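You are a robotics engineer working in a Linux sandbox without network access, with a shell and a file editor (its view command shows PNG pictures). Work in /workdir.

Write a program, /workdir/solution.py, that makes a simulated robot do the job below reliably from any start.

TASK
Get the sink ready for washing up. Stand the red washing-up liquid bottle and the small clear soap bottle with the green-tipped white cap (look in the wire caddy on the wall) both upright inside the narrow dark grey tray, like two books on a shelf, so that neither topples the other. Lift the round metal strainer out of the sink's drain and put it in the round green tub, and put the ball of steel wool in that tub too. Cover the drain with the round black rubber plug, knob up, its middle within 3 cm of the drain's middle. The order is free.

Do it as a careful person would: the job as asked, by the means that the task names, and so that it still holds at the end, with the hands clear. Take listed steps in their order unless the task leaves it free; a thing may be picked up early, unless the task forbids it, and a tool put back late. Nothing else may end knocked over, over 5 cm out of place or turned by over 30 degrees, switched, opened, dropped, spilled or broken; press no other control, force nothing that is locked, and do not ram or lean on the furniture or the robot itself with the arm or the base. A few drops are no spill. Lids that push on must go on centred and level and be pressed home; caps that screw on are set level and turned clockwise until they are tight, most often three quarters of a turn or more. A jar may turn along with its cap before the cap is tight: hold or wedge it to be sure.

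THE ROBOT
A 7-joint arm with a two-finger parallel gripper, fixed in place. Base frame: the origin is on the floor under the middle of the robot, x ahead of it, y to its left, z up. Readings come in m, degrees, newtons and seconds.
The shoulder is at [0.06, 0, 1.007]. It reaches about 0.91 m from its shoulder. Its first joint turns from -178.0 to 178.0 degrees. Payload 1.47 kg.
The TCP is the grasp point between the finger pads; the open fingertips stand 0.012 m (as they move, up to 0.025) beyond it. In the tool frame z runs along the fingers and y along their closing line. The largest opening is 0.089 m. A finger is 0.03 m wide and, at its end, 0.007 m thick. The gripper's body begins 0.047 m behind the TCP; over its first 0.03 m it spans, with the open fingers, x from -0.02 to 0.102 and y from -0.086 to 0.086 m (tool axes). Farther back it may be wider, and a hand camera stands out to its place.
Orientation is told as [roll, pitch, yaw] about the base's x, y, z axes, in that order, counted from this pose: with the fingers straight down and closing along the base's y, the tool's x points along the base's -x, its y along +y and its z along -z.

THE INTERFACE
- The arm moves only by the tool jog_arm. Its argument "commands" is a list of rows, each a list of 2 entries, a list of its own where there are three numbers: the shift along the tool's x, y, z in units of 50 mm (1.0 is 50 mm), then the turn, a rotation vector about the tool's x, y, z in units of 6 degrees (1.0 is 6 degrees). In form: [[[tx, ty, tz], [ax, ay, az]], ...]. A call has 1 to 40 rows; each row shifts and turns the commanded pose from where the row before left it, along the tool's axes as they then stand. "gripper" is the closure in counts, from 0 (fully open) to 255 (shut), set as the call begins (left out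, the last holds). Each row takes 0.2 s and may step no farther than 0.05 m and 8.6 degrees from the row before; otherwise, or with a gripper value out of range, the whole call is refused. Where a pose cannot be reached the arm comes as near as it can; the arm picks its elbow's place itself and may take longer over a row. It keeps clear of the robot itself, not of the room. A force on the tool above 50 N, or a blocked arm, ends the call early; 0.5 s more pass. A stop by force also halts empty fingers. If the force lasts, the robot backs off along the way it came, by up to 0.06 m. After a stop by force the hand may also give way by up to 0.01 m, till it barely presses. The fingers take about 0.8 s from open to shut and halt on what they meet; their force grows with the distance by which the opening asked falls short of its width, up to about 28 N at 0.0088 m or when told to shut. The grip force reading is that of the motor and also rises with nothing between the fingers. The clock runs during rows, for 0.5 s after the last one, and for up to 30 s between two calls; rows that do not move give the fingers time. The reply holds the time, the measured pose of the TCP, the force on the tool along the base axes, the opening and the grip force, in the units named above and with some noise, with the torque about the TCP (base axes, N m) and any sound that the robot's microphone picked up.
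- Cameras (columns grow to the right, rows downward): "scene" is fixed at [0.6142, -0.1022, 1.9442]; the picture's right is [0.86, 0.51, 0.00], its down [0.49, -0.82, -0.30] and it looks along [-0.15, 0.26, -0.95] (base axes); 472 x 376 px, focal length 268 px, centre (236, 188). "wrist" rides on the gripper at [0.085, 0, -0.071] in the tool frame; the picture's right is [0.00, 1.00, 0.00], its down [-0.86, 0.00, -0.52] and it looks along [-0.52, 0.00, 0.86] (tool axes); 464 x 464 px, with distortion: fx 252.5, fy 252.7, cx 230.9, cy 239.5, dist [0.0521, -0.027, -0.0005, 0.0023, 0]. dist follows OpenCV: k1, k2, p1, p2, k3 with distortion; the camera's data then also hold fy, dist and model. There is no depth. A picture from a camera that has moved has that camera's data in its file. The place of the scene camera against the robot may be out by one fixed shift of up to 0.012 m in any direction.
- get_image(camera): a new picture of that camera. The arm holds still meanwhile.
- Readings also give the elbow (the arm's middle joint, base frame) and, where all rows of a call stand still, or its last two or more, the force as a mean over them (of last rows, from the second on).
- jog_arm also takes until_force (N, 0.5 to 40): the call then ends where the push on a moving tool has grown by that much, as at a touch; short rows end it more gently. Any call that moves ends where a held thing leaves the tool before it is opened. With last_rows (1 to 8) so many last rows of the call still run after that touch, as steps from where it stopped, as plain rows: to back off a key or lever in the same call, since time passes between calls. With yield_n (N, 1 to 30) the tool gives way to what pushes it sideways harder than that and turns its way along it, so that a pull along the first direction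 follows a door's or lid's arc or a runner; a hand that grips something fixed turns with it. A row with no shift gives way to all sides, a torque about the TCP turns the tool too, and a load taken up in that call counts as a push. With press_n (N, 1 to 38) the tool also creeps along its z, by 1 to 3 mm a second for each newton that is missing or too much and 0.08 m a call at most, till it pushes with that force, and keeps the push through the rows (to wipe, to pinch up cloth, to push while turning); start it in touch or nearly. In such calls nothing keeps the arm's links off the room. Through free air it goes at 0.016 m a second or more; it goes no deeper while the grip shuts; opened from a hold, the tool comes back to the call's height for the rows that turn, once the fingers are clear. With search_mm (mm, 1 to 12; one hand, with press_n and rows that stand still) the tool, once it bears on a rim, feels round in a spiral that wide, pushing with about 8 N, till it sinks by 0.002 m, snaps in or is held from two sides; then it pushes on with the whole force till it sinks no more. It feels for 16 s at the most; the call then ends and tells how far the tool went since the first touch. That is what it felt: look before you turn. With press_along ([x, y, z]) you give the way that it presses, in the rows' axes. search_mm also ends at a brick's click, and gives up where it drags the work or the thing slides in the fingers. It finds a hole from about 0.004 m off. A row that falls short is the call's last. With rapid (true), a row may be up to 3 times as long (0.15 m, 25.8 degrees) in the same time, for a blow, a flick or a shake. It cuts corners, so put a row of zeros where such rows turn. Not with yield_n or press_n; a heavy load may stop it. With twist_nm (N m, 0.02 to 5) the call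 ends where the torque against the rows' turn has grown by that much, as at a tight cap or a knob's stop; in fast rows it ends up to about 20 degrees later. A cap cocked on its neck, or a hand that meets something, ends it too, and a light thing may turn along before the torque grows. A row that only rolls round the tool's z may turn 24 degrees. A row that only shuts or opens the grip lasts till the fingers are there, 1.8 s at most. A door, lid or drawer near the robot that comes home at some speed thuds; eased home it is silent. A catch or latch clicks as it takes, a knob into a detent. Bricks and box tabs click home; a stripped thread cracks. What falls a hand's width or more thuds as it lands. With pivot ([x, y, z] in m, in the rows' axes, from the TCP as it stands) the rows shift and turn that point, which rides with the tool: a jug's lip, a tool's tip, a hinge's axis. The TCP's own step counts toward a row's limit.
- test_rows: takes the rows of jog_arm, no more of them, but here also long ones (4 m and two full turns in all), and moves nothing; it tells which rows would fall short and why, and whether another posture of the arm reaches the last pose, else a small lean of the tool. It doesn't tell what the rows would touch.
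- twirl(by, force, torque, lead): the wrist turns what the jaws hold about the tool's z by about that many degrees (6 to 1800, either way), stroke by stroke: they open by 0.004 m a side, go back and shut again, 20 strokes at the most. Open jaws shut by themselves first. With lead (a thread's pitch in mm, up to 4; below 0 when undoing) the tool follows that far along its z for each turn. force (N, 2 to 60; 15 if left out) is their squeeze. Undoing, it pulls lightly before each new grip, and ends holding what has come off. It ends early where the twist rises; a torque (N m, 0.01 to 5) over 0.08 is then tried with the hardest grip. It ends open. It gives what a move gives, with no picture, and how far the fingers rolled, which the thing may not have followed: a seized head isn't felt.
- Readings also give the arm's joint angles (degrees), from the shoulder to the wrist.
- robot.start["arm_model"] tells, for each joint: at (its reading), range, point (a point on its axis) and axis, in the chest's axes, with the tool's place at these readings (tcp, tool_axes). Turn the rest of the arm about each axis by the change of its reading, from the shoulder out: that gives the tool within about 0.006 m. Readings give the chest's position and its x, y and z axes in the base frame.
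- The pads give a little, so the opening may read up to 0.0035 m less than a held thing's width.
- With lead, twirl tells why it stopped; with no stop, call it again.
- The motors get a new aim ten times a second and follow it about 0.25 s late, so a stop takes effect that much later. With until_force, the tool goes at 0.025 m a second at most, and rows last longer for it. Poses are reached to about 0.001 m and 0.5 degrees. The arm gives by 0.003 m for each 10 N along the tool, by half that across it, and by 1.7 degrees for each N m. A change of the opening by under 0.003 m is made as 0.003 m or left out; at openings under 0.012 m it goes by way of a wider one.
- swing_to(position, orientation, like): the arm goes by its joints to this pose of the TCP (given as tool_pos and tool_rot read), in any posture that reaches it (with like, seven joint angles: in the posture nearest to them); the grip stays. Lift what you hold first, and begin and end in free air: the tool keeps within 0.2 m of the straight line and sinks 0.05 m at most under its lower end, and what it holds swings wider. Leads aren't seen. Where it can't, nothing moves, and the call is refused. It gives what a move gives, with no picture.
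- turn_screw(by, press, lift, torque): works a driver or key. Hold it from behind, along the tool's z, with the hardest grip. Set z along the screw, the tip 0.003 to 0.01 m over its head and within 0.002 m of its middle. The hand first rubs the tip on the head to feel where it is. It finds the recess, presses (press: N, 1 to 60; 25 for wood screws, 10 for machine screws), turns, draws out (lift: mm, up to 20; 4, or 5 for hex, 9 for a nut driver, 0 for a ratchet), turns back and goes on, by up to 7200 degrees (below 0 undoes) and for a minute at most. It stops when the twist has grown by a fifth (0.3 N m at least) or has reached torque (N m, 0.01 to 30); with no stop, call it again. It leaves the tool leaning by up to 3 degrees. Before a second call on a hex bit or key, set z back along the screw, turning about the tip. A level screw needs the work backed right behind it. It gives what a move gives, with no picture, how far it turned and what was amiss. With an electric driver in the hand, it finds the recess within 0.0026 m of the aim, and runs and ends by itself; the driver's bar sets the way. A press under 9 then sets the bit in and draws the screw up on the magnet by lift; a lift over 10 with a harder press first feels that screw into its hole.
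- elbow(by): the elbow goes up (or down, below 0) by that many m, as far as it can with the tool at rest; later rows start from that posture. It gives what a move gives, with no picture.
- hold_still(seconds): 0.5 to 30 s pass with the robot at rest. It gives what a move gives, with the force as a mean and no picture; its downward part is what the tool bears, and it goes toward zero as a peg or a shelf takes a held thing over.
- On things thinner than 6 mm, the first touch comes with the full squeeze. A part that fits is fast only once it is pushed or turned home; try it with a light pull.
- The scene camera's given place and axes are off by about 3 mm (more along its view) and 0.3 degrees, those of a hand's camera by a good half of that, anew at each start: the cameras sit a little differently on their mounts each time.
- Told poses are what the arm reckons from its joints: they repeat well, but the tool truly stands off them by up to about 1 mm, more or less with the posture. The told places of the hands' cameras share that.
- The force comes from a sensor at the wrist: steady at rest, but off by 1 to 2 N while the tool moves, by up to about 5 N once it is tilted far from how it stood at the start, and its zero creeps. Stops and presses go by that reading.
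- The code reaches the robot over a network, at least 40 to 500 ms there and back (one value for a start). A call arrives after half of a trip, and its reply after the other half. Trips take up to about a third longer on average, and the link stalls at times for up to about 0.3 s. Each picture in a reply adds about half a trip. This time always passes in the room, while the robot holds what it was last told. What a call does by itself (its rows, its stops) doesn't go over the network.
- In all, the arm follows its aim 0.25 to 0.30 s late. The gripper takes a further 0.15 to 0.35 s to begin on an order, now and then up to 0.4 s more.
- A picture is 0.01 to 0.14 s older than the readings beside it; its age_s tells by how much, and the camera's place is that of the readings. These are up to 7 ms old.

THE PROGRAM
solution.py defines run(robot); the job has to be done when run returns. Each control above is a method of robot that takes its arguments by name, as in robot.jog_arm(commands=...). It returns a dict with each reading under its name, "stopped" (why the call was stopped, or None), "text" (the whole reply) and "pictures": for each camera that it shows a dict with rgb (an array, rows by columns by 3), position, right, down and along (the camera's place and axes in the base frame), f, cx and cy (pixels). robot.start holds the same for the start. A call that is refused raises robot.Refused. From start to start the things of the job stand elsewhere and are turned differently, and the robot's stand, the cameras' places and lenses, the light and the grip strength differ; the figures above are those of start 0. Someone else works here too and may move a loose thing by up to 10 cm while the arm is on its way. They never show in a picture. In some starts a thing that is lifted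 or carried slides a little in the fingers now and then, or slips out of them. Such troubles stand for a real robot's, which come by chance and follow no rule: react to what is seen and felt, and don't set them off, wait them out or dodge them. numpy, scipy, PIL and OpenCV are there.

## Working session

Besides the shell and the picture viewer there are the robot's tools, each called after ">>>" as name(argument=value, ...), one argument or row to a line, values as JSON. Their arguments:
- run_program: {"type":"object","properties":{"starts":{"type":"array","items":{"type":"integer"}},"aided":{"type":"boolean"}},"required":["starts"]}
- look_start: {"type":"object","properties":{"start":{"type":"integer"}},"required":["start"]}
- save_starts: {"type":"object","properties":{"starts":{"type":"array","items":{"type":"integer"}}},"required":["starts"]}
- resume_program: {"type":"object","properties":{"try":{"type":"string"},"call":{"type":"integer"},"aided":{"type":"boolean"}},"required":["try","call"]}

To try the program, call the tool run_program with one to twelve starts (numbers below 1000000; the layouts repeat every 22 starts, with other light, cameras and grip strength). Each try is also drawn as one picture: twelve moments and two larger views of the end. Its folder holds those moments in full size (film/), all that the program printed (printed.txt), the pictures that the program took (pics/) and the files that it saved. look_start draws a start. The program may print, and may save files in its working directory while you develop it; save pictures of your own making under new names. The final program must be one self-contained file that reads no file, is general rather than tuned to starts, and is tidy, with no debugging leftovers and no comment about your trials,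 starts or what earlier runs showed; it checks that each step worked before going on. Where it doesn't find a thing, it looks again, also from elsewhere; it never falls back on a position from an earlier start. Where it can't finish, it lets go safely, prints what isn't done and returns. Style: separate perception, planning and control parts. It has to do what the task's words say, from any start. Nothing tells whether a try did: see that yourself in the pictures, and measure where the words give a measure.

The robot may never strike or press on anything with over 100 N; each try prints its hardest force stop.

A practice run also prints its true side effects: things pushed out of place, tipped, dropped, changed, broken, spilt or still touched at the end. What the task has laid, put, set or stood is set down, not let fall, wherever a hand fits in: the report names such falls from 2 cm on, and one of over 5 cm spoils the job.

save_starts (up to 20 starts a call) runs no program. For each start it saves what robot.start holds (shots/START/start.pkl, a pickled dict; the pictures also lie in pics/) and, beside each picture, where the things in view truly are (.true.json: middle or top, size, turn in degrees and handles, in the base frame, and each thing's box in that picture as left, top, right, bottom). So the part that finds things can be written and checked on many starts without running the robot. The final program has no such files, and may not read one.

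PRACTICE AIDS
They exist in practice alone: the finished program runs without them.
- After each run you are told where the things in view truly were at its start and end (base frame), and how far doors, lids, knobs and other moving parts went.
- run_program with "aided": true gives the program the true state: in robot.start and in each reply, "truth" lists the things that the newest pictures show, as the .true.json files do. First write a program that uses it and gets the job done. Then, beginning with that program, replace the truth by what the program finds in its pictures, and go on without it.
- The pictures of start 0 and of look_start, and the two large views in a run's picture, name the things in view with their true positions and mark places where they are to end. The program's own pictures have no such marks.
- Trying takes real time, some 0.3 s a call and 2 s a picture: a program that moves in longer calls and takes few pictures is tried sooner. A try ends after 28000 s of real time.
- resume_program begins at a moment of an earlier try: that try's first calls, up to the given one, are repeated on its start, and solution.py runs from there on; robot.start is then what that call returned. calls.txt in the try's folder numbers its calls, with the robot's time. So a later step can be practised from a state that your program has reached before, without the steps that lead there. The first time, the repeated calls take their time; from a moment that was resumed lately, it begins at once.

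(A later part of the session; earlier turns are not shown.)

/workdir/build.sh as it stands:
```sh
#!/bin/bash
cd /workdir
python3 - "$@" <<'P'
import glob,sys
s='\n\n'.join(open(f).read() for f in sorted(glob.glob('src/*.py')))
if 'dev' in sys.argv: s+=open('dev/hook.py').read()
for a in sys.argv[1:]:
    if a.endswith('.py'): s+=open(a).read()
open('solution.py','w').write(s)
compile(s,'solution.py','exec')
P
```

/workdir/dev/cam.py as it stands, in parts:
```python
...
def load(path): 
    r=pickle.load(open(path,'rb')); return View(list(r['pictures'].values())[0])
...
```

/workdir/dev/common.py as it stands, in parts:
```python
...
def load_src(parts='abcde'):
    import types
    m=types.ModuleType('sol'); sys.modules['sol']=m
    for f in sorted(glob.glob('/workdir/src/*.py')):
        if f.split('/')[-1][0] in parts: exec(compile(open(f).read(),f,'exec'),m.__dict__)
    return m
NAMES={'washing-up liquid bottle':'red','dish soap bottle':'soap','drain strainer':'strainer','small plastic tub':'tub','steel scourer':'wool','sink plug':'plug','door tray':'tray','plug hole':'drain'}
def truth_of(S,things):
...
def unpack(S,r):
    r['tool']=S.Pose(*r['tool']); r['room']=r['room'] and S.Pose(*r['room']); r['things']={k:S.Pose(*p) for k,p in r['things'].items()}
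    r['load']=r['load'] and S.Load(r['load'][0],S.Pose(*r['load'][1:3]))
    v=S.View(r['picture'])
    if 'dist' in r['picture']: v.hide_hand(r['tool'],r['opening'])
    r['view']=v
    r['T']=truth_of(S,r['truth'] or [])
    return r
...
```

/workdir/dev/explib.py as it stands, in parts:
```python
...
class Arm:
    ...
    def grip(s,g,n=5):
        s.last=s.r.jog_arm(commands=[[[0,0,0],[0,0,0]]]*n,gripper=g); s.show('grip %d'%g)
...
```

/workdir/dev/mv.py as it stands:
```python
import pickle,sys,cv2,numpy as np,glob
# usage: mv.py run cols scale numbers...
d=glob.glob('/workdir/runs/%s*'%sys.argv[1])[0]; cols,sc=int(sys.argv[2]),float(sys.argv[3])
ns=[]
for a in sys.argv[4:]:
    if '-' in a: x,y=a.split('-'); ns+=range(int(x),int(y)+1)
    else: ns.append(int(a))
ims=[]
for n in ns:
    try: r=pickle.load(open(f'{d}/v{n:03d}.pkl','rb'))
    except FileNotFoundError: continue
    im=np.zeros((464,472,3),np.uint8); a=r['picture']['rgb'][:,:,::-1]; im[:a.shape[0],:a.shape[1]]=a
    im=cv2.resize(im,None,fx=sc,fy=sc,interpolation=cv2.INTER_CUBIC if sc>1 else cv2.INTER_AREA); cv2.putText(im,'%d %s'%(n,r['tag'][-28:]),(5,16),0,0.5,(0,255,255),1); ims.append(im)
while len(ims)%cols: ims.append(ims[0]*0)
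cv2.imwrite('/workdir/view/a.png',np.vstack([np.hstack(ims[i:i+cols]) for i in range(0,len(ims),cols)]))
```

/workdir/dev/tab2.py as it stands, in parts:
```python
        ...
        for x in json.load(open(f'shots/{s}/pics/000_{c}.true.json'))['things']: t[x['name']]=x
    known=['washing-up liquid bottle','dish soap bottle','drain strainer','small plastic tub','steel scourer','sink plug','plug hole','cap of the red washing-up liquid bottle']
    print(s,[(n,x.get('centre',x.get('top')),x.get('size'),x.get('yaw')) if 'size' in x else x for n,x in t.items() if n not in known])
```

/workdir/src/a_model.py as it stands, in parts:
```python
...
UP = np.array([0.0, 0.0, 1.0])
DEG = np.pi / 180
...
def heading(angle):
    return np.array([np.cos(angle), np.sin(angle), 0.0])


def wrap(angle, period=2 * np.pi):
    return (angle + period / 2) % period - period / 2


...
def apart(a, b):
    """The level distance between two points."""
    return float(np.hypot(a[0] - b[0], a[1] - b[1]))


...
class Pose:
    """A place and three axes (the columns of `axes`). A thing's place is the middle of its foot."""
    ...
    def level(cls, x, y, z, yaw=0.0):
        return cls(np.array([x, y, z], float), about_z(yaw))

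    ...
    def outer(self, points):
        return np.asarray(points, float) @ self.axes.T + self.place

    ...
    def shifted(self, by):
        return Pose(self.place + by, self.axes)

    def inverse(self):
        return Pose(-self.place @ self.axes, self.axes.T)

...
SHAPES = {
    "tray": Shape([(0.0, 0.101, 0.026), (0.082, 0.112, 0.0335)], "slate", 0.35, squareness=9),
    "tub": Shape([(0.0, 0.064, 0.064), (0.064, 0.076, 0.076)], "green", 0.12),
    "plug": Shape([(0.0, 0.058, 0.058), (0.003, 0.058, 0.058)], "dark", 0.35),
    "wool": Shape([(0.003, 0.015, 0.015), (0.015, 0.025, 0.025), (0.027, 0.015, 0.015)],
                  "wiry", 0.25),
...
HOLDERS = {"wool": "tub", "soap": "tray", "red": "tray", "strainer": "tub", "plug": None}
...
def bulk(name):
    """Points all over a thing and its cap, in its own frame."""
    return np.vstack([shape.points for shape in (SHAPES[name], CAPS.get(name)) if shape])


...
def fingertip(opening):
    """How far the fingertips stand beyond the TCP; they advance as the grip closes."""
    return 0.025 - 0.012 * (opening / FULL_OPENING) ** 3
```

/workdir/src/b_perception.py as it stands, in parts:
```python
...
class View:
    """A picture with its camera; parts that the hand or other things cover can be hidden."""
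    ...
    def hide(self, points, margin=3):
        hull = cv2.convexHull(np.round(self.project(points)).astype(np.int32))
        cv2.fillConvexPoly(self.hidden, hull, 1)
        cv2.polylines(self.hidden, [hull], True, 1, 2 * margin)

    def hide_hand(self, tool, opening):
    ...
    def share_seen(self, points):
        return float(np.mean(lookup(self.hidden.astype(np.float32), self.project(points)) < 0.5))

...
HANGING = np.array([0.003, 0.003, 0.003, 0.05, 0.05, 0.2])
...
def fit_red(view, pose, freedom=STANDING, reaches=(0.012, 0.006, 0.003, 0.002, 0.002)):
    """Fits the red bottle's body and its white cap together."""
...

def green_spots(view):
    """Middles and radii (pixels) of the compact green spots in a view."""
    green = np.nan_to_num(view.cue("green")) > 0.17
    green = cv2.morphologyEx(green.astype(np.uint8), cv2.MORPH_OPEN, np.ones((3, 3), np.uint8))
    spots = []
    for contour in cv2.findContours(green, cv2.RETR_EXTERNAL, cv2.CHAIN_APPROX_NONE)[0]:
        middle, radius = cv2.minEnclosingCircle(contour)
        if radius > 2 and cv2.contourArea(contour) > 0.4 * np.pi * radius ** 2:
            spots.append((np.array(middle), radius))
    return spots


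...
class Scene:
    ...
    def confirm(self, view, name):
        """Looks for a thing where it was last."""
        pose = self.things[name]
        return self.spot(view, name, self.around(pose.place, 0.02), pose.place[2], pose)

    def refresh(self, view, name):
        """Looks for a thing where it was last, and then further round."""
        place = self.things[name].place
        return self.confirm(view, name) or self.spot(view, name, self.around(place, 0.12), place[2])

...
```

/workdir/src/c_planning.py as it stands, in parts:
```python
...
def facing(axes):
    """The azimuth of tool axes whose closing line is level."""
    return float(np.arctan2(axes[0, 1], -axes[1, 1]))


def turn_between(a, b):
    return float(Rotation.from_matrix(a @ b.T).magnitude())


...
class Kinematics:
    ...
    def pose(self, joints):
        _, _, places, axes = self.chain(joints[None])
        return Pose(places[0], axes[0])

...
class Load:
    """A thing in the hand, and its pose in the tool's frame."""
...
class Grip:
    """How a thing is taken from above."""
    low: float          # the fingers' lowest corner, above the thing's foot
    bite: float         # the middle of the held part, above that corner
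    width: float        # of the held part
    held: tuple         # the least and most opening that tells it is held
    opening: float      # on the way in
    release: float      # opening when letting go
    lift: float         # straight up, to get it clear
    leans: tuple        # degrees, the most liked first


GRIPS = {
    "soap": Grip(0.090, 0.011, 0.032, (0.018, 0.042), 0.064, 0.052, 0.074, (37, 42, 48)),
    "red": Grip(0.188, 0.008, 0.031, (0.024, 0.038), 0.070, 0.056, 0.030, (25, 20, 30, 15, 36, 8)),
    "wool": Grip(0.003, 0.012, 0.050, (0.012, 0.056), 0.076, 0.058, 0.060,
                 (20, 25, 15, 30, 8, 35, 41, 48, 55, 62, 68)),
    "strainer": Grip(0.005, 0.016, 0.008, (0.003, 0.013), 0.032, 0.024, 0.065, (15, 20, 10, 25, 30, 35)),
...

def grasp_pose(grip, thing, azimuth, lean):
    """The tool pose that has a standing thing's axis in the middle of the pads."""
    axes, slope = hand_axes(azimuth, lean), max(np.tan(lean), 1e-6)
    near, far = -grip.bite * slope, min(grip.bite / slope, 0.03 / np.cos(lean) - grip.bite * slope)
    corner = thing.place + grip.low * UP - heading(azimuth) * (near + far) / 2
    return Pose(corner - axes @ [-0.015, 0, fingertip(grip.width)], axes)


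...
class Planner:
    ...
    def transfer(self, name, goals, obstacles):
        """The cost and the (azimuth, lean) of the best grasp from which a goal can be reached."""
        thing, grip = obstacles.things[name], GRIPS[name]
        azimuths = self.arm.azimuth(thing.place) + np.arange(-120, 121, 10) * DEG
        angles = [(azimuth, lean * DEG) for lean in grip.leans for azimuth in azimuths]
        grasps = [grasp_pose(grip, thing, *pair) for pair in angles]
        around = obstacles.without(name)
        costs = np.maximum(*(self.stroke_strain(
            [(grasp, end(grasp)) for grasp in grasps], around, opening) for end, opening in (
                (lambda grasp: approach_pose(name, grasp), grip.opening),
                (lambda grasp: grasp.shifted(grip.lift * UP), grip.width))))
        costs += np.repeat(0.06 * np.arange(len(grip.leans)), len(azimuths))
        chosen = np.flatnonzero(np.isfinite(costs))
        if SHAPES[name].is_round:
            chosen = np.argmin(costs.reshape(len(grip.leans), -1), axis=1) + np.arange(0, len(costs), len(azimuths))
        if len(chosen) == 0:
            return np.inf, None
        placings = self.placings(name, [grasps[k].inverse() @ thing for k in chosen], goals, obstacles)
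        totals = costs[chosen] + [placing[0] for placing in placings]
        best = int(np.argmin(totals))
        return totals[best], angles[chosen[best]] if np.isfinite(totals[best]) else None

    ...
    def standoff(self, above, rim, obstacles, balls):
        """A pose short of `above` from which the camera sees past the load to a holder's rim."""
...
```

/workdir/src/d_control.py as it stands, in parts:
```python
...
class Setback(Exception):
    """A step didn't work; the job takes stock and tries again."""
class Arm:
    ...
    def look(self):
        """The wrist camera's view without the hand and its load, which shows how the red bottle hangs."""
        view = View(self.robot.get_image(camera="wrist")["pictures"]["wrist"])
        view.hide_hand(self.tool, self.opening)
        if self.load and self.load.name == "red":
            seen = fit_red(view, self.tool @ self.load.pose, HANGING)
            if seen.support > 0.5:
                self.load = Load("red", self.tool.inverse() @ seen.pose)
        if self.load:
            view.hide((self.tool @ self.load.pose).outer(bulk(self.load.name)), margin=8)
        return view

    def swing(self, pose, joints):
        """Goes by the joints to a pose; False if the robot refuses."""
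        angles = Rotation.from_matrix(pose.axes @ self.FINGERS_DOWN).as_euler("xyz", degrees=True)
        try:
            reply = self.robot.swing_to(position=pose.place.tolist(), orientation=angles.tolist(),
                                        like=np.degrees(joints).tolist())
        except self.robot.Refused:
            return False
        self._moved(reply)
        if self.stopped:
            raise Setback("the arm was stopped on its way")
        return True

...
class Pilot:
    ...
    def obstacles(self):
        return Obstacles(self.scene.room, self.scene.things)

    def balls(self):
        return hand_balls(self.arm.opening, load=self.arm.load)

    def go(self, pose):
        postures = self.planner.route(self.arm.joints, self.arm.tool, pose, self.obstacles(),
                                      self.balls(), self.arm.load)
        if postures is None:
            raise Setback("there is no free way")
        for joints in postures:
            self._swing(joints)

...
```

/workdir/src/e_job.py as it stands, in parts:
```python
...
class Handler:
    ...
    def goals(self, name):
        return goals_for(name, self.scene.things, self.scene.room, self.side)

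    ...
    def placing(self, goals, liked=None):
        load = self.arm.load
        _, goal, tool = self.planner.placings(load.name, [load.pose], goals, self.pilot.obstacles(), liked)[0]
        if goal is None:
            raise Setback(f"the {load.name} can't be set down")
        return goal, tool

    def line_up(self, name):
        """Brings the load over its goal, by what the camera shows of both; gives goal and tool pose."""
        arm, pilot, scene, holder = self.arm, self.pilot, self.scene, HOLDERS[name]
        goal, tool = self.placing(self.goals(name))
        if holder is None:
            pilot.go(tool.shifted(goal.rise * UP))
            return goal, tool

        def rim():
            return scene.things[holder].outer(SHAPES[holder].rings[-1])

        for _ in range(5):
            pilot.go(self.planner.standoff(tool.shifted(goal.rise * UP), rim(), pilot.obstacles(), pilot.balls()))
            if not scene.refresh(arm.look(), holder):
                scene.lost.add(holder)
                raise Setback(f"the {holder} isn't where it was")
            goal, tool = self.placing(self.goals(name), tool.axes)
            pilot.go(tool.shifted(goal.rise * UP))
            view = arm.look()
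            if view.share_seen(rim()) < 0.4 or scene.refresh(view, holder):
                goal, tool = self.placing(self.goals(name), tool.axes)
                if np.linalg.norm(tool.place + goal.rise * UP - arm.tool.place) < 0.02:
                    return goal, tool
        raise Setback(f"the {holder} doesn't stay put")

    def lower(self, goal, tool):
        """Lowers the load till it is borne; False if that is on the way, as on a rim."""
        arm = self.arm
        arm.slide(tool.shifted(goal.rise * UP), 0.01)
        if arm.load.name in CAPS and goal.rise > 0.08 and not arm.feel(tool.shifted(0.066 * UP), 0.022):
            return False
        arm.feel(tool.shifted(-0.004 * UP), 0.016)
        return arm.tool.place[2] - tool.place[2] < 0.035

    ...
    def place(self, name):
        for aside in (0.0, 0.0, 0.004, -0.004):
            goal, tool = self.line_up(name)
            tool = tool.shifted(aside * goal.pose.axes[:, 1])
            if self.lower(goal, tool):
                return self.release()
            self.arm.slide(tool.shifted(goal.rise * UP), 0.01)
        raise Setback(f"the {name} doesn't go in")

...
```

```bash
cd /workdir && f(){ awk -v a=$2 -v b=$3 '$1>=a && $1<=b' runs/$1/log.txt | grep -v "jog_arm.*  $\|order" | cut -c1-150; }; f 010_start11 80 100 | grep -v "find\|pic "; f 010_start11 175 250 | grep -v "find \(tub\|plug\|wool\)"; echo; f 010_start7 100 122| grep -v "find\|pic "; echo; f 010_start9 160 187 | head -14
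```

```text
  82.0 grasp soap az 22 lean 48 err 4.0 -1.6 -0.5 yaw 2.0
  92.5    jog_arm [0.7423, 0.145, 1.1294] w 0.0 F [-0.2, -0.2, 0.0]  stopped in row 13: the held thing left the tool; the commanded pose is now the me
  92.5 SETBACK in pick the soap slipped
  95.0    REST soap [0.751, 0.161, 0.995] tilt 0
  97.3 FREED
 182.4 picked red cpu 0.5
 184.2    swing_to [0.3914, -0.3937, 1.1503] w 0.0 F [-0.2, 0.0, 0.3]  the held thing left the tool; the commanded pose is now the measured one
 184.2 SETBACK in line_up the red slipped
 184.2 SETBACK in place the red slipped
 186.9    REST red [0.43, -0.406, 0.921] tilt 21
 189.2   pic 26 free_hand/release
 189.2     find red 0.04 sup 0.20 vis 0.76 err -31.8 2.3 0.5 yaw 18.7 truetilt 21
 189.2 FREED
 193.6   pic 27 survey
 193.6     find red 0.04 sup 0.30 vis 0.63 err -23.2 5.9 0.5 yaw -74.5 truetilt 21
 193.6     find red 0.24 sup 0.50 vis 0.83 err 16.5 0.7 0.5 yaw -1.2 truetilt 21
 193.6     find tray 0.04 sup 0.79 vis 0.67 err -0.4 -2.5 0.0 yaw -0.1
 198.0   pic 28 pick/close_in/is_at
 198.0     find red 0.04 sup 0.47 vis 0.83 err 15.7 -0.3 0.5 yaw -12.8 truetilt 21
 201.5   pic 29 pick/close_in/is_at
 201.5     find red 0.04 sup 0.48 vis 0.81 err 17.9 -0.3 0.5 yaw -17.1 truetilt 21
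 201.5 grasp red az -37 lean 25 err 17.9 -0.3 0.5 yaw -17.1 truetilt 21
 209.1    TRUTH red [0.43, -0.406, 0.921] -> [0.424, -0.412, 0.923] yaw -75.0 -75.0 tilt 17
 211.0 picked red cpu 0.5
 213.5   pic 30 place/line_up
 213.5     find tray 0.04 sup 0.91 vis 0.88 err 1.4 -2.6 0.0 yaw 0.1
 215.9   pic 31 place/line_up
 215.9     find tray 0.04 sup 1.00 vis 0.62 err 0.9 -3.0 0.0 yaw 0.2
 215.9 lined red az -11 lean 31 held err 18.4 -0.9 -3.9 yaw -30.4 truetilt 17 tilt 7.2
 222.4    jog_arm [0.4581, -0.3432, 1.1204] w 0.0315 F [0.0, -0.3, 0.3]  stopped in row 11: TOUCH's l
 222.4 lowered False 76.4 mm
 225.5   pic 32 place/line_up
 225.5     find tray 0.04 sup 0.85 vis 0.76 err 2.1 -2.4 0.0 yaw 0.2
 227.8   pic 33 place/line_up
 227.8     find tray 0.04 sup 0.99 vis 0.44 err 1.0 -3.0 0.0 yaw 0.4
 227.8 lined red az -25 lean 34 held err 11.8 -0.6 -1.1 yaw -16.2 truetilt 8 tilt 2.5
 233.5    jog_arm [0.4582, -0.3393, 1.1189] w 0.0315 F [0.1, -0.9, 0.7]  stopped in row 12: TOUCH's l
 233.5 lowered False 76.0 mm
 236.7   pic 34 place/line_up
 236.7     find tray 0.04 sup 0.82 vis 0.72 err 1.5 -2.9 0.0 yaw 0.3
 239.1   pic 35 place/line_up
 239.1     find tray 0.04 sup 0.99 vis 0.44 err 1.8 -3.2 0.0 yaw -0.2
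 239.1 lined red az -33 lean 37 held err 6.1 -2.8 1.5 yaw -8.7 truetilt 5 tilt 2.3

 103.7 grasp red az -77 lean 25 err 1.3 1.7 0.5 yaw -2.1
 113.5 picked red cpu 0.5
 115.3    swing_to [0.4113, -0.4774, 1.1687] w 0.0 F [4.5, 3.8, -0.3]  the held thing left the tool; the commanded pose is now the measured one
 115.3 SETBACK in line_up the red slipped
 115.3 SETBACK in place the red slipped
 118.2    REST red [0.358, -0.51, 0.921] tilt 0
 120.5 FREED

 164.2   pic 25 place/line_up
 164.2     find tray 0.04 sup 0.00 vis 0.34 err 2.6 -2.3 0.0 yaw -0.0
 164.2     find tray 0.24 sup 0.08 vis 0.83 err 117.5 -88.1 0.0 yaw 75.1
 167.0   pic 26 place/line_up
 167.0     find tray 0.04 sup 1.00 vis 0.44 err 1.9 -3.0 0.0 yaw -0.1
 170.1   pic 27 place/line_up
 170.1     find tray 0.04 sup 0.00 vis 0.28 err 3.4 -1.6 0.0 yaw -1.2
 170.1     find tray 0.24 sup 0.08 vis 0.81 err 110.6 -73.6 0.0 yaw 77.7
 173.8   pic 28 place/line_up
 173.8     find tray 0.04 sup 1.00 vis 0.46 err 1.9 -3.1 0.0 yaw 0.0
 178.3   pic 29 place/line_up
 178.3     find tray 0.04 sup 0.00 vis 0.36 err 3.0 -2.1 0.0 yaw -0.1
 178.3     find tray 0.24 sup 0.12 vis 0.49 err 47.8 -9.0 0.0 yaw -31.5
 181.9   pic 30 place/line_up
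```

```bash
cd /workdir && python3 dev/mv.py 010_start11 4 0.75 25 26 27 28 30 31 33 35 && cp view/a.png view/b.png && python3 dev/mv.py 010_start9 4 0.75 24 25 26 27 && python3 -c "
import cv2,numpy as np
cv2.imwrite('view/a.png',np.vstack([cv2.imread('view/b.png'),cv2.imread('view/a.png')]))"; grep -n "" runs/010_start11/calls.txt | sed -n '95,101p' | cut -c1-220
```

```text
95:95 175.1 s jog_arm
96:96 177.6 s jog_arm
97:97 180.5 s jog_arm
98:98 182.4 s jog_arm
99:99 184.2 s swing_to
100:100 186.9 s jog_arm
101:101 189.2 s jog_arm
```

View /workdir/view/a.png

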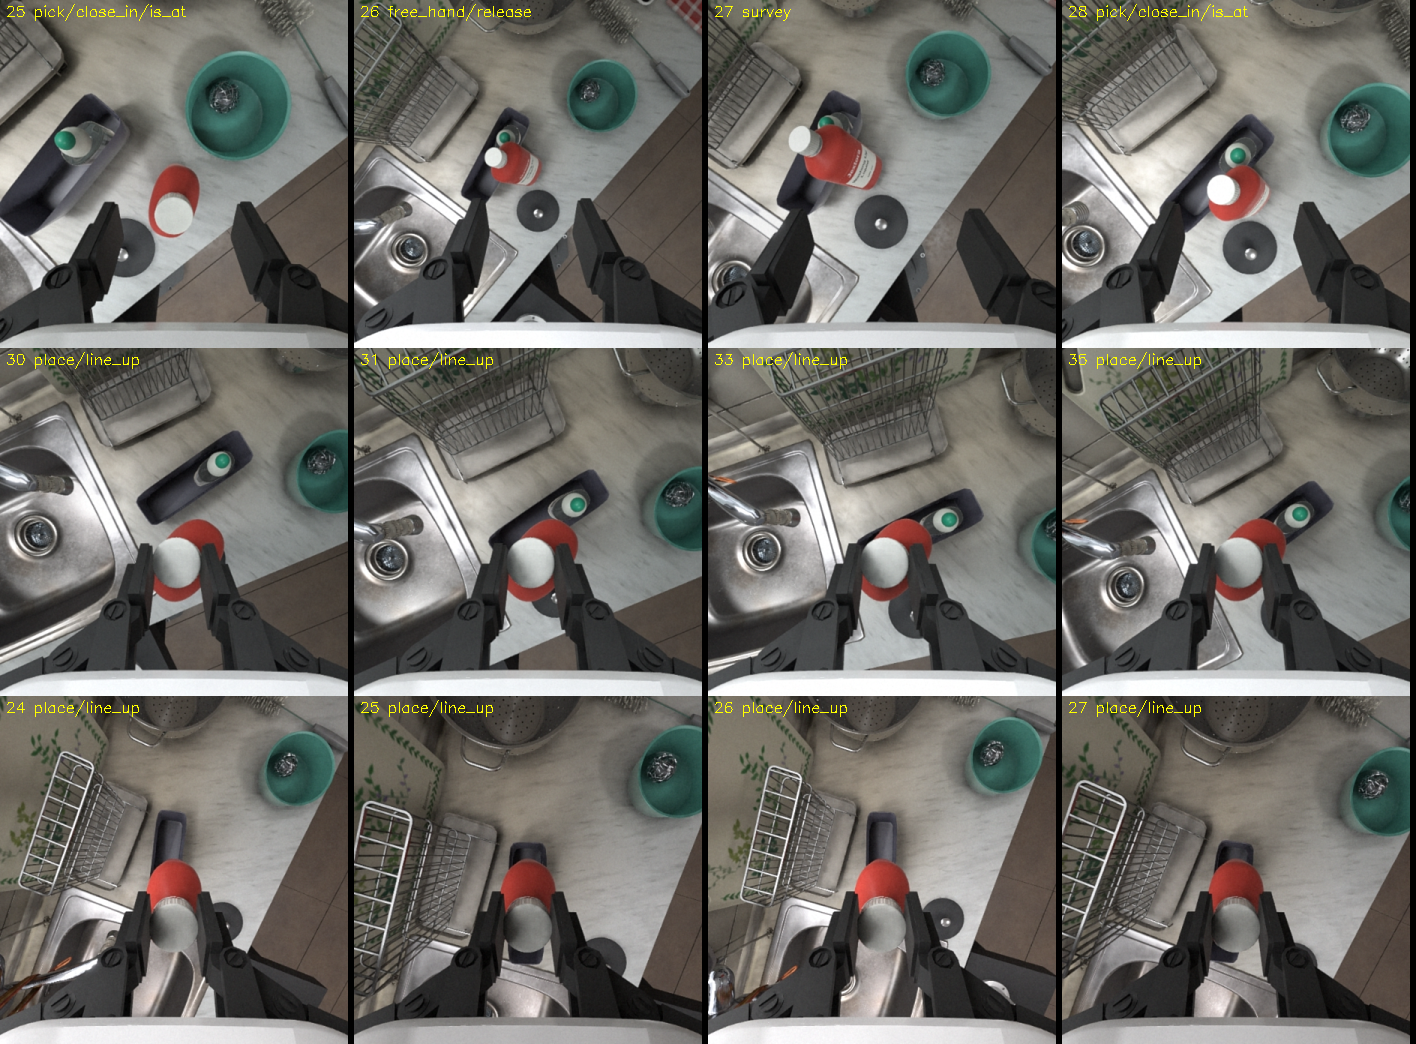

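```bash
cd /workdir && for n in red soap wool plug; do echo -n "$n: "; for f in runs/00[89]*/log.txt runs/010*/log.txt; do awk -v n=$n -v f=$(basename $(dirname $f)) '/lined/{l=$3; t=""; if(match($0,/truetilt [0-9]+/))t="t"substr($0,RSTART+9,RLENGTH-9)} /lowered True/&&l==n{sub(/_start/,"_",f); printf "%s:%s%s ",substr(f,2),$4,t; l=""}' $f; done; echo; done; grep -H "left the" runs/*/log.txt | cut -c1-120; grep -h -B3 "left the" runs/008*/log.txt | grep "w 0.0[1-9]" | cut -c1-100
```

```text
red: 08_0:-1.3 08_10:-0.8 08_15:0.4 08_17:2.3 08_2:0.9 08_3:3.6t1 08_4:-2.0 09_15:0.2t1 09_17:3.8t3 09_5:-1.2t1 09_6:3.9t1 10_1:1.8t3 10_11:2.2t5 10_12:1.6t2 10_13:0.5 10_17:4.9t3 10_7:-1.1t1 10_8:4.3t3 10_9:0.4t1 
soap: 08_0:-0.1t1 08_10:-0.5t1 08_15:-0.7t1 08_17:-0.3 08_2:-0.4 08_3:-0.1 08_4:-0.9 09_15:-0.3t1 09_17:-0.5 09_5:-0.8 09_6:-0.4t1 10_1:-0.5 10_11:16.3t1 10_12:-0.6t1 10_13:-0.4 10_17:-0.5 10_7:-0.2 10_8:-0.7t1 10_9:-0.9t1 
wool: 08_0:2.5t8 08_10:6.2t38 08_2:8.5t13 08_3:4.0t17 08_4:-1.6t5 09_15:-4.4t1 09_5:-5.0t2 09_6:-3.6t10 10_1:-4.7t1 10_11:-3.7t9 10_12:-4.1t4 10_13:-3.9t24 10_17:-4.4t4 10_7:0.2t12 10_8:8.9t27 10_9:-3.6t10 
plug: 08_0:-1.2 08_10:-1.1 08_15:-1.1t1 08_17:-0.9 08_2:-0.9 08_3:-0.6 08_4:-0.9 09_15:-1.3t1 09_17:-1.3 09_5:-1.0 09_6:-0.9 10_1:-0.9 10_11:2.0t1 10_12:-0.9 10_13:-1.3 10_17:-1.0 10_7:0.8 10_8:3.0t1 10_9:3.8t4 
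runs/008_start10/log.txt:  85.3    jog_arm [0.2926, -0.4197, 1.0675] w 0.0 F [0.1, -0.3, -0.3]  stopped in row 6: the he
runs/008_start10/log.txt:  86.3    swing_to [0.2926, -0.4197, 1.0671] w 0.0 F [0.2, -0.1, -0.3]  the held thing left the
runs/010_start11/log.txt:  92.5    jog_arm [0.7423, 0.145, 1.1294] w 0.0 F [-0.2, -0.2, 0.0]  stopped in row 13: the hel
runs/010_start11/log.txt: 184.2    swing_to [0.3914, -0.3937, 1.1503] w 0.0 F [-0.2, 0.0, 0.3]  the held thing left the 
runs/010_start7/log.txt: 115.3    swing_to [0.4113, -0.4774, 1.1687] w 0.0 F [4.5, 3.8, -0.3]  the held thing left the t
  83.2    jog_arm [0.2926, -0.42, 1.0375] w 0.0304 F [0.2, -0.2, -0.2]  
```

```bash
cd /workdir/dev && cat > e8.py <<'E'
from common import *
S=load_src('abc')
R=[]
for f in sorted(glob.glob('/workdir/runs/0[01][089]*/v*.pkl')):
    r=pickle.load(open(f,'rb'))
    if not r['load'] or r['load'][0]!='red' or not r['truth'] or 'dist' not in r['picture']: continue
    tr={t['name']:t for t in r['truth']}
    if 'washing-up liquid bottle' not in tr: continue
    b=tr['washing-up liquid bottle']; c=tr.get('cap of the red washing-up liquid bottle')
    r=unpack(S,r); r['id']=f.split('/')[-2].replace('_start','_')+':'+f[-7:-4]; r['b']=b; r['c']=c; R.append(r)
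print(len(R),sum(r['c'] is not None for r in R)); print(R[0]['b'])
first={}
for r in R: r['nom']=first.setdefault(r['id'].split(':')[0]+str(round(r['opening'],3)) if 0 else r['id'].split(':')[0],r['load'].pose)
def ev(label,fn):
    E=[]
    for r in R:
        if r['id'].startswith(('010_11','010_9')): continue
        p=fn(r); c=np.array(r['b']['centre']); e=(p.outer([0,0,0.101])-c)*1000; e=r['tool'].axes[:,1]@e, S.heading(S.facing(r['tool'].axes))@e, e[2]
        E.append([*e,np.degrees(S.wrap(p.yaw-np.radians(r['b']['yaw']),np.pi))])
    E=np.array(E); print(label,'mean',E.mean(0).round(1),'rms',np.sqrt((E**2).mean(0)).round(1),'max',np.abs(E).max(0).round(1))
ev('nominal',lambda r:r['tool']@r['nom'])
for H in ([.003,.003,.003,.05,.05,.2],[.003,.003,.001,.05,.05,.2],[.002,.002,.001,.1,.1,.4],[.003,.003,.003,.15,.15,.4],[.003,.003,.001,.02,.02,.4],[.005,.005,.005,.1,.1,.4]):
    ev(str(H),lambda r:S.fit_red(r['view'],r['tool']@r['nom'],np.array(H)).pose)
print([ (r['id'],r['b'].get('tilt',0)) for r in R if r['b'].get('tilt',0)>1])
E
python3 e8.py
```

```text
56 56
{'name': 'washing-up liquid bottle', 'centre': [0.569, 0.047, 1.05], 'size': [0.078, 0.05, 0.203], 'yaw': 125.0, 'tilt': 0, 'foot_top_z': [0.948, 1.152]}
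nominal mean [-0.4 -0.  -0.4  0.1] rms [1.1 1.6 0.7 1.9] max [2.8 3.2 1.3 4.9]
[0.003, 0.003, 0.003, 0.05, 0.05, 0.2] mean [-0.3 -1.4  0.1 -0.2] rms [1.7 2.9 1.3 1.9] max [3.5 5.5 2.8 4.3]
[0.003, 0.003, 0.001, 0.05, 0.05, 0.2] mean [-0.3 -1.4 -0.4 -0.4] rms [1.7 3.  0.6 2.4] max [4.2 6.  1.3 6.1]
[0.002, 0.002, 0.001, 0.1, 0.1, 0.4] mean [-0.2 -1.5 -0.3 -0.5] rms [2.1 3.1 0.6 4.4] max [ 4.6  6.   1.3 14.5]
[0.003, 0.003, 0.003, 0.15, 0.15, 0.4] mean [-0.2 -1.4  0.3 -0.1] rms [2.2 2.9 1.3 4.1] max [ 5.2  5.5  3.  12.9]
[0.003, 0.003, 0.001, 0.02, 0.02, 0.4] mean [-0.5 -0.2 -0.4 -0.9] rms [1.7 1.7 0.6 3.4] max [ 3.7  3.8  1.5 14.6]
[0.005, 0.005, 0.005, 0.1, 0.1, 0.4] mean [-0.8 -1.3  1.2  0.2] rms [2.  2.8 3.4 3.5] max [ 4.   5.4 11.5 12.4]
[('009_17:021', 3), ('010_1:023', 3), ('010_11:030', 17), ('010_11:031', 17), ('010_11:032', 10), ('010_11:033', 8), ('010_11:034', 5), ('010_11:035', 5), ('010_12:023', 2), ('010_17:024', 3), ('010_8:027', 3), ('010_9:023', 2), ('010_9:024', 2), ('010_9:027', 2), ('010_9:028', 2), ('010_9:031', 2)]
```

```bash
cd /workdir && python3 - <<'E'
p='src/d_control.py'; s=open(p).read()
i=s.index('        """The wrist camera\'s view without the hand'); j=s.index('    def swing(self, pose, joints)')
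s=s[:i]+'''        view = View(self.robot.get_image(camera="wrist")["pictures"]["wrist"])
        view.hide_hand(self.tool, self.opening)
        return view

'''+s[j:]
open(p,'w').write(s)

p='src/b_perception.py'; s=open(p).read()
s=s.replace('''def green_spots(view):''','''def red_hang(view, expected, doubted):
    """The pose of the held red bottle: the expected one, unless it is doubted or plainly wrong."""
    seen = max((fit_red(view, expected @ Pose.level(0, 0, 0, turn * DEG), HANGING) for turn in (0, -25, 25)),
               key=lambda sighting: sighting.support - 0.1 * abs(wrap(sighting.pose.yaw - expected.yaw)))
    differs = apart(seen.pose.place, expected.place) > 0.014 or abs(wrap(seen.pose.yaw - expected.yaw)) > 12 * DEG
    return seen.pose if seen.support > 0.5 and (doubted or differs) else expected


def green_spots(view):''')
open(p,'w').write(s)

p='src/c_planning.py'; s=open(p).read()
s=s.replace("0.070, 0.056, 0.030, (25,","0.070, 0.056, 0.095, (25,")
s=s.replace('''    leans: tuple        # degrees, the most liked first
''','''    leans: tuple        # degrees, the most liked first
    rolls: tuple = (0,)     # degrees by which the hand may tip sideways
''')
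s=s.replace("(20, 25, 15, 30, 8, 35, 41, 48, 55, 62, 68)),","(20, 25, 15, 30, 8, 35, 41, 48, 55, 62, 68), (0, -14, 14)),")
s=s.replace('''def grasp_pose(grip, thing, azimuth, lean):''','''def grasp_pose(grip, thing, azimuth, lean, roll=0.0):''')
s=s.replace('''    return Pose(corner - axes @ [-0.015, 0, fingertip(grip.width)], axes)
''','''    if roll:
        axes = Rotation.from_rotvec(roll * heading(azimuth)).as_matrix() @ axes
        corner = corner + abs(np.sin(roll)) * 0.44 * grip.opening * UP
    return Pose(corner - axes @ [-0.015, 0, fingertip(grip.width)], axes)
''')
s=s.replace('''        """The cost and the (azimuth, lean) of the best grasp from which a goal can be reached."""''','''        """The cost and the (azimuth, lean, roll) of the best grasp from which a goal can be reached."""''')
s=s.replace('''        angles = [(azimuth, lean * DEG) for lean in grip.leans for azimuth in azimuths]
''','''        slopes = list(product(grip.leans, grip.rolls))
        angles = [(azimuth, lean * DEG, roll * DEG) for lean, roll in slopes for azimuth in azimuths]
''')
s=s.replace('''        costs += np.repeat(0.06 * np.arange(len(grip.leans)), len(azimuths))
''','''        costs += np.repeat([0.06 * grip.leans.index(lean) + 1.2 * bool(roll) for lean, roll in slopes],
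                           len(azimuths))
''')
s=s.replace('''            chosen = np.argmin(costs.reshape(len(grip.leans), -1), axis=1) + np.arange(0, len(costs), len(azimuths))
''','''            chosen = np.argmin(costs.reshape(len(slopes), -1), axis=1) + len(azimuths) * np.arange(len(slopes))
''')
open(p,'w').write(s)

p='src/e_job.py'; s=open(p).read()
i=s.index('    def line_up(self, name):'); j=s.index('    def lower(self')
s=s[:i]+'''    def look_past_load(self, doubted):
        """A view with the load hidden; it first shows whether the red bottle has turned in the fingers."""
        arm, view = self.arm, self.arm.look()
        if arm.load.name == "red":
            arm.load = Load("red", arm.tool.inverse() @ red_hang(view, arm.tool @ arm.load.pose, doubted))
        view.hide((arm.tool @ arm.load.pose).outer(bulk(arm.load.name)), margin=8)
        return view

    def line_up(self, name, doubted):
        """Brings the load over its goal, by what the camera shows of both; gives goal and tool pose."""
        arm, pilot, scene, holder = self.arm, self.pilot, self.scene, HOLDERS[name]
        goal, tool = self.placing(self.goals(name))
        if holder is None:
            pilot.go(tool.shifted(goal.rise * UP))
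            return goal, tool
        rim = SHAPES[holder].rings[-1]
        for _ in range(4):
            pilot.go(self.planner.standoff(tool.shifted(goal.rise * UP), scene.things[holder].outer(rim),
                                           pilot.obstacles(), pilot.balls()))
            if not scene.refresh(self.look_past_load(doubted), holder):
                scene.lost.add(holder)
                raise Setback(f"the {holder} isn't where it was")
            goal, tool = self.placing(self.goals(name), tool.axes)
            pilot.go(tool.shifted(goal.rise * UP))
            view = self.look_past_load(doubted)
            if scene.confirm(view, holder) or view.share_seen(scene.things[holder].outer(rim * [0.6, 0.6, 1])) < 0.5:
                goal, tool = self.placing(self.goals(name), tool.axes)
                if (np.linalg.norm(tool.place + goal.rise * UP - arm.tool.place) < 0.025
                        and turn_between(tool.axes, arm.tool.axes) < 20 * DEG):
                    return goal, tool
        raise Setback(f"the {holder} doesn't stay put")

'''+s[j:]
s=s.replace('''        for aside in (0.0, 0.0, 0.004, -0.004):
            goal, tool = self.line_up(name)
''','''        for count, aside in enumerate((0.0, 0.0, 0.0, 0.004, -0.004)):
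            goal, tool = self.line_up(name, doubted=count > 0)
''')
open(p,'w').write(s)
E
./build.sh dev; cd dev; cat >> e8.py <<'E'
ev('hang',lambda r:S.red_hang(r['view'],r['tool']@r['nom'],False))
ev('hang doubted',lambda r:S.red_hang(r['view'],r['tool']@r['nom'],True))
for r in R:
    if r['id'].startswith('010_11:03'):
        p=S.red_hang(r['view'],r['tool']@r['load'].pose,False); print(r['id'],((p.outer([0,0,0.101])-r['b']['centre'])*1000).round(1),np.degrees(S.wrap(p.yaw-np.radians(r['b']['yaw']),np.pi)).round())
E
sed -i 's/^for H in (.*/for H in ():/' e8.py; python3 e8.py | tail -8
```

```text
hang mean [ 0.1 -0.8  0.  -0.6] rms [2.8 2.3 1.1 6.2] max [ 6.9  4.3  3.1 16.8]
hang doubted mean [ 0.1 -1.4  0.2 -0.6] rms [3.5 2.7 1.3 7. ] max [ 7.6  5.   3.1 16.8]
010_11:030 [21.2  8.7 -1.3] -17.0
010_11:031 [18.4 -0.9 -4.4] -30.0
010_11:032 [ 8.9  0.9 -0.7] -11.0
010_11:033 [15.5  2.  -2.1] -26.0
010_11:034 [ 2.7 -3.3  1.9] 2.0
010_11:035 [ 2.  -3.4  1.4] -0.0
```

```bash
cd /workdir && ls && wc -l src/*.py && cat build.sh && cat src/a_model.py
```

```text
build.sh
dev
pics
runs
shots
solution.py
src
start0
view
  163 src/a_model.py
  594 src/b_perception.py
  472 src/c_planning.py
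  123 src/d_control.py
  309 src/e_job.py
 1661 total
#!/bin/bash
cd /workdir
python3 - "$@" <<'P'
import glob,sys
s='\n\n'.join(open(f).read() for f in sorted(glob.glob('src/*.py')))
if 'dev' in sys.argv: s+=open('dev/hook.py').read()
for a in sys.argv[1:]:
    if a.endswith('.py'): s+=open(a).read()
open('solution.py','w').write(s)
compile(s,'solution.py','exec')
P
"""Gets the sink ready for washing up.

Both bottles are stood in the tray, the steel wool and the strainer go into the tub, and the plug
covers the drain. The file has five parts: what the things and the kitchen measure, perception,
planning, control, and the job that ties them together. Lengths are in m, angles in radians.
"""
from collections import Counter
from contextlib import suppress
from copy import copy
from dataclasses import dataclass, field, replace
from itertools import permutations, product

import cv2
import numpy as np
from scipy.sparse.csgraph import dijkstra
from scipy.spatial.transform import Rotation

# ======================================================================================
# Shapes and sizes
# ======================================================================================

UP = np.array([0.0, 0.0, 1.0])
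DEG = np.pi / 180

COUNTER_Z = 0.82
BASIN_Z = 0.66
DRAIN_Z = 0.654
STRAINER_SEAT_Z = 0.616
CADDY_Z = 0.943
CADDY_RAIL_Z = 1.003
TRAY_FLOOR_Z = COUNTER_Z + 0.004
TUB_FLOOR_Z = COUNTER_Z + 0.005

# Rectangles (x from, x to, y from, y to) about the drain; x runs to the wall, y along it.
SINK_RIM = (-0.270, 0.198, -0.318, 0.318)
BASIN = (-0.237, 0.160, -0.266, 0.266)
BASIN_FLOOR = (-0.19, 0.11, -0.21, 0.21)
WORKTOP = (-0.333, 0.12, -0.862, -0.28)     # from the sink to the bottle brush
CADDY = (0.165, 0.255, 0.0, 0.25)


def about_z(angle):
    cos, sin = np.cos(angle), np.sin(angle)
    return np.array([[cos, -sin, 0.0], [sin, cos, 0.0], [0.0, 0.0, 1.0]])


def heading(angle):
    return np.array([np.cos(angle), np.sin(angle), 0.0])


def wrap(angle, period=2 * np.pi):
    return (angle + period / 2) % period - period / 2


def unit(vectors):
    return vectors / np.maximum(np.linalg.norm(vectors, axis=-1, keepdims=True), 1e-12)


def at_height(point, z):
    return np.array([point[0], point[1], z])


def apart(a, b):
    """The level distance between two points."""
    return float(np.hypot(a[0] - b[0], a[1] - b[1]))


def within(point, rectangle, margin=0.0):
    x0, x1, y0, y1 = rectangle
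    return x0 - margin <= point[0] <= x1 + margin and y0 - margin <= point[1] <= y1 + margin


@dataclass(frozen=True)
class Pose:
    """A place and three axes (the columns of `axes`). A thing's place is the middle of its foot."""
    place: np.ndarray
    axes: np.ndarray = field(default_factory=lambda: np.eye(3))

    @classmethod
    def level(cls, x, y, z, yaw=0.0):
        return cls(np.array([x, y, z], float), about_z(yaw))

    @property
    def yaw(self):
        return float(np.arctan2(self.axes[1, 0], self.axes[0, 0]))

    @property
    def tilt(self):
        return float(np.arccos(np.clip(self.axes[2, 2], -1, 1)))

    def outer(self, points):
        return np.asarray(points, float) @ self.axes.T + self.place

    def inner(self, points):
        return (np.asarray(points, float) - self.place) @ self.axes

    def shifted(self, by):
        return Pose(self.place + by, self.axes)

    def inverse(self):
        return Pose(-self.place @ self.axes, self.axes.T)

    def __matmul__(self, other):
        return Pose(self.outer(other.place), self.axes @ other.axes)


class Shape:
    """A stack of oval sections (height, half length, half width), told apart by a picture cue."""

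    def __init__(self, sections, cue, contrast, squareness=2.0):
        self.sections = np.array(sections, float)
        self.cue, self.contrast = cue, contrast
        self.height = self.sections[-1, 0]
        self.half = self.sections[:, 1:].max(axis=0)
        self.is_round = bool(np.allclose(*self.half))
        turn = np.linspace(0, 2 * np.pi, 48, endpoint=False)
        ring = np.stack([np.cos(turn), np.sin(turn)], axis=1)
        ring /= (np.abs(ring) ** squareness).sum(axis=1, keepdims=True) ** (1 / squareness)
        self.rings = np.array([np.c_[ring * [a, b], np.full(len(ring), z)] for z, a, b in sections])
        tangent = (np.roll(ring, -1, axis=0) - np.roll(ring, 1, axis=0)) * self.half
        self.normals = unit(np.c_[tangent[:, 1], -tangent[:, 0]])
        self.points = self.rings.reshape(-1, 3)


SHAPES = {
    "tray": Shape([(0.0, 0.101, 0.026), (0.082, 0.112, 0.0335)], "slate", 0.35, squareness=9),
    "tub": Shape([(0.0, 0.064, 0.064), (0.064, 0.076, 0.076)], "green", 0.12),
    "plug": Shape([(0.0, 0.058, 0.058), (0.003, 0.058, 0.058)], "dark", 0.35),
    "wool": Shape([(0.003, 0.015, 0.015), (0.015, 0.025, 0.025), (0.027, 0.015, 0.015)],
                  "wiry", 0.25),
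    "strainer": Shape([(0.0, 0.033, 0.033), (0.025, 0.0485, 0.0485)], "grey", 0.12),
    "red": Shape([(0.0, 0.036, 0.022), (0.008, 0.039, 0.025), (0.15, 0.039, 0.025),
                  (0.168, 0.034, 0.022), (0.184, 0.016, 0.015)], "red", 0.16, squareness=2.6),
    "soap": Shape([(0.0, 0.033, 0.019), (0.005, 0.035, 0.021), (0.066, 0.035, 0.021),
                   (0.085, 0.019, 0.017)], "grey", 0.05, squareness=2.3),
}
RED_CAP = Shape([(0.187, 0.0155, 0.0155), (0.206, 0.0155, 0.0155)], "white", 0.3)
SOAP_CAP = Shape([(0.088, 0.019, 0.019), (0.1, 0.017, 0.017), (0.113, 0.0115, 0.0115),
                  (0.122, 0.007, 0.007), (0.125, 0.002, 0.002)], "white", 0.3)
SOAP_TIP = Shape([(0.113, 0.0112, 0.0112), (0.118, 0.0098, 0.0098), (0.122, 0.0068, 0.0068),
                  (0.125, 0.002, 0.002)], "green", 0.15)
CAPS = {"red": RED_CAP, "soap": SOAP_CAP}
HOLDERS = {"wool": "tub", "soap": "tray", "red": "tray", "strainer": "tub", "plug": None}

FULL_OPENING = 0.089


def bulk(name):
    """Points all over a thing and its cap, in its own frame."""
    return np.vstack([shape.points for shape in (SHAPES[name], CAPS.get(name)) if shape])


def stands_in(holder, pose, point):
    """Whether a point is over the floor of the tray or the tub that has this pose."""
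    x, y, _ = pose.inner(point)
    return abs(x) < 0.085 and abs(y) < 0.02 if holder == "tray" else np.hypot(x, y) < 0.06


def fingertip(opening):
    """How far the fingertips stand beyond the TCP; they advance as the grip closes."""
    return 0.025 - 0.012 * (opening / FULL_OPENING) ** 3
```

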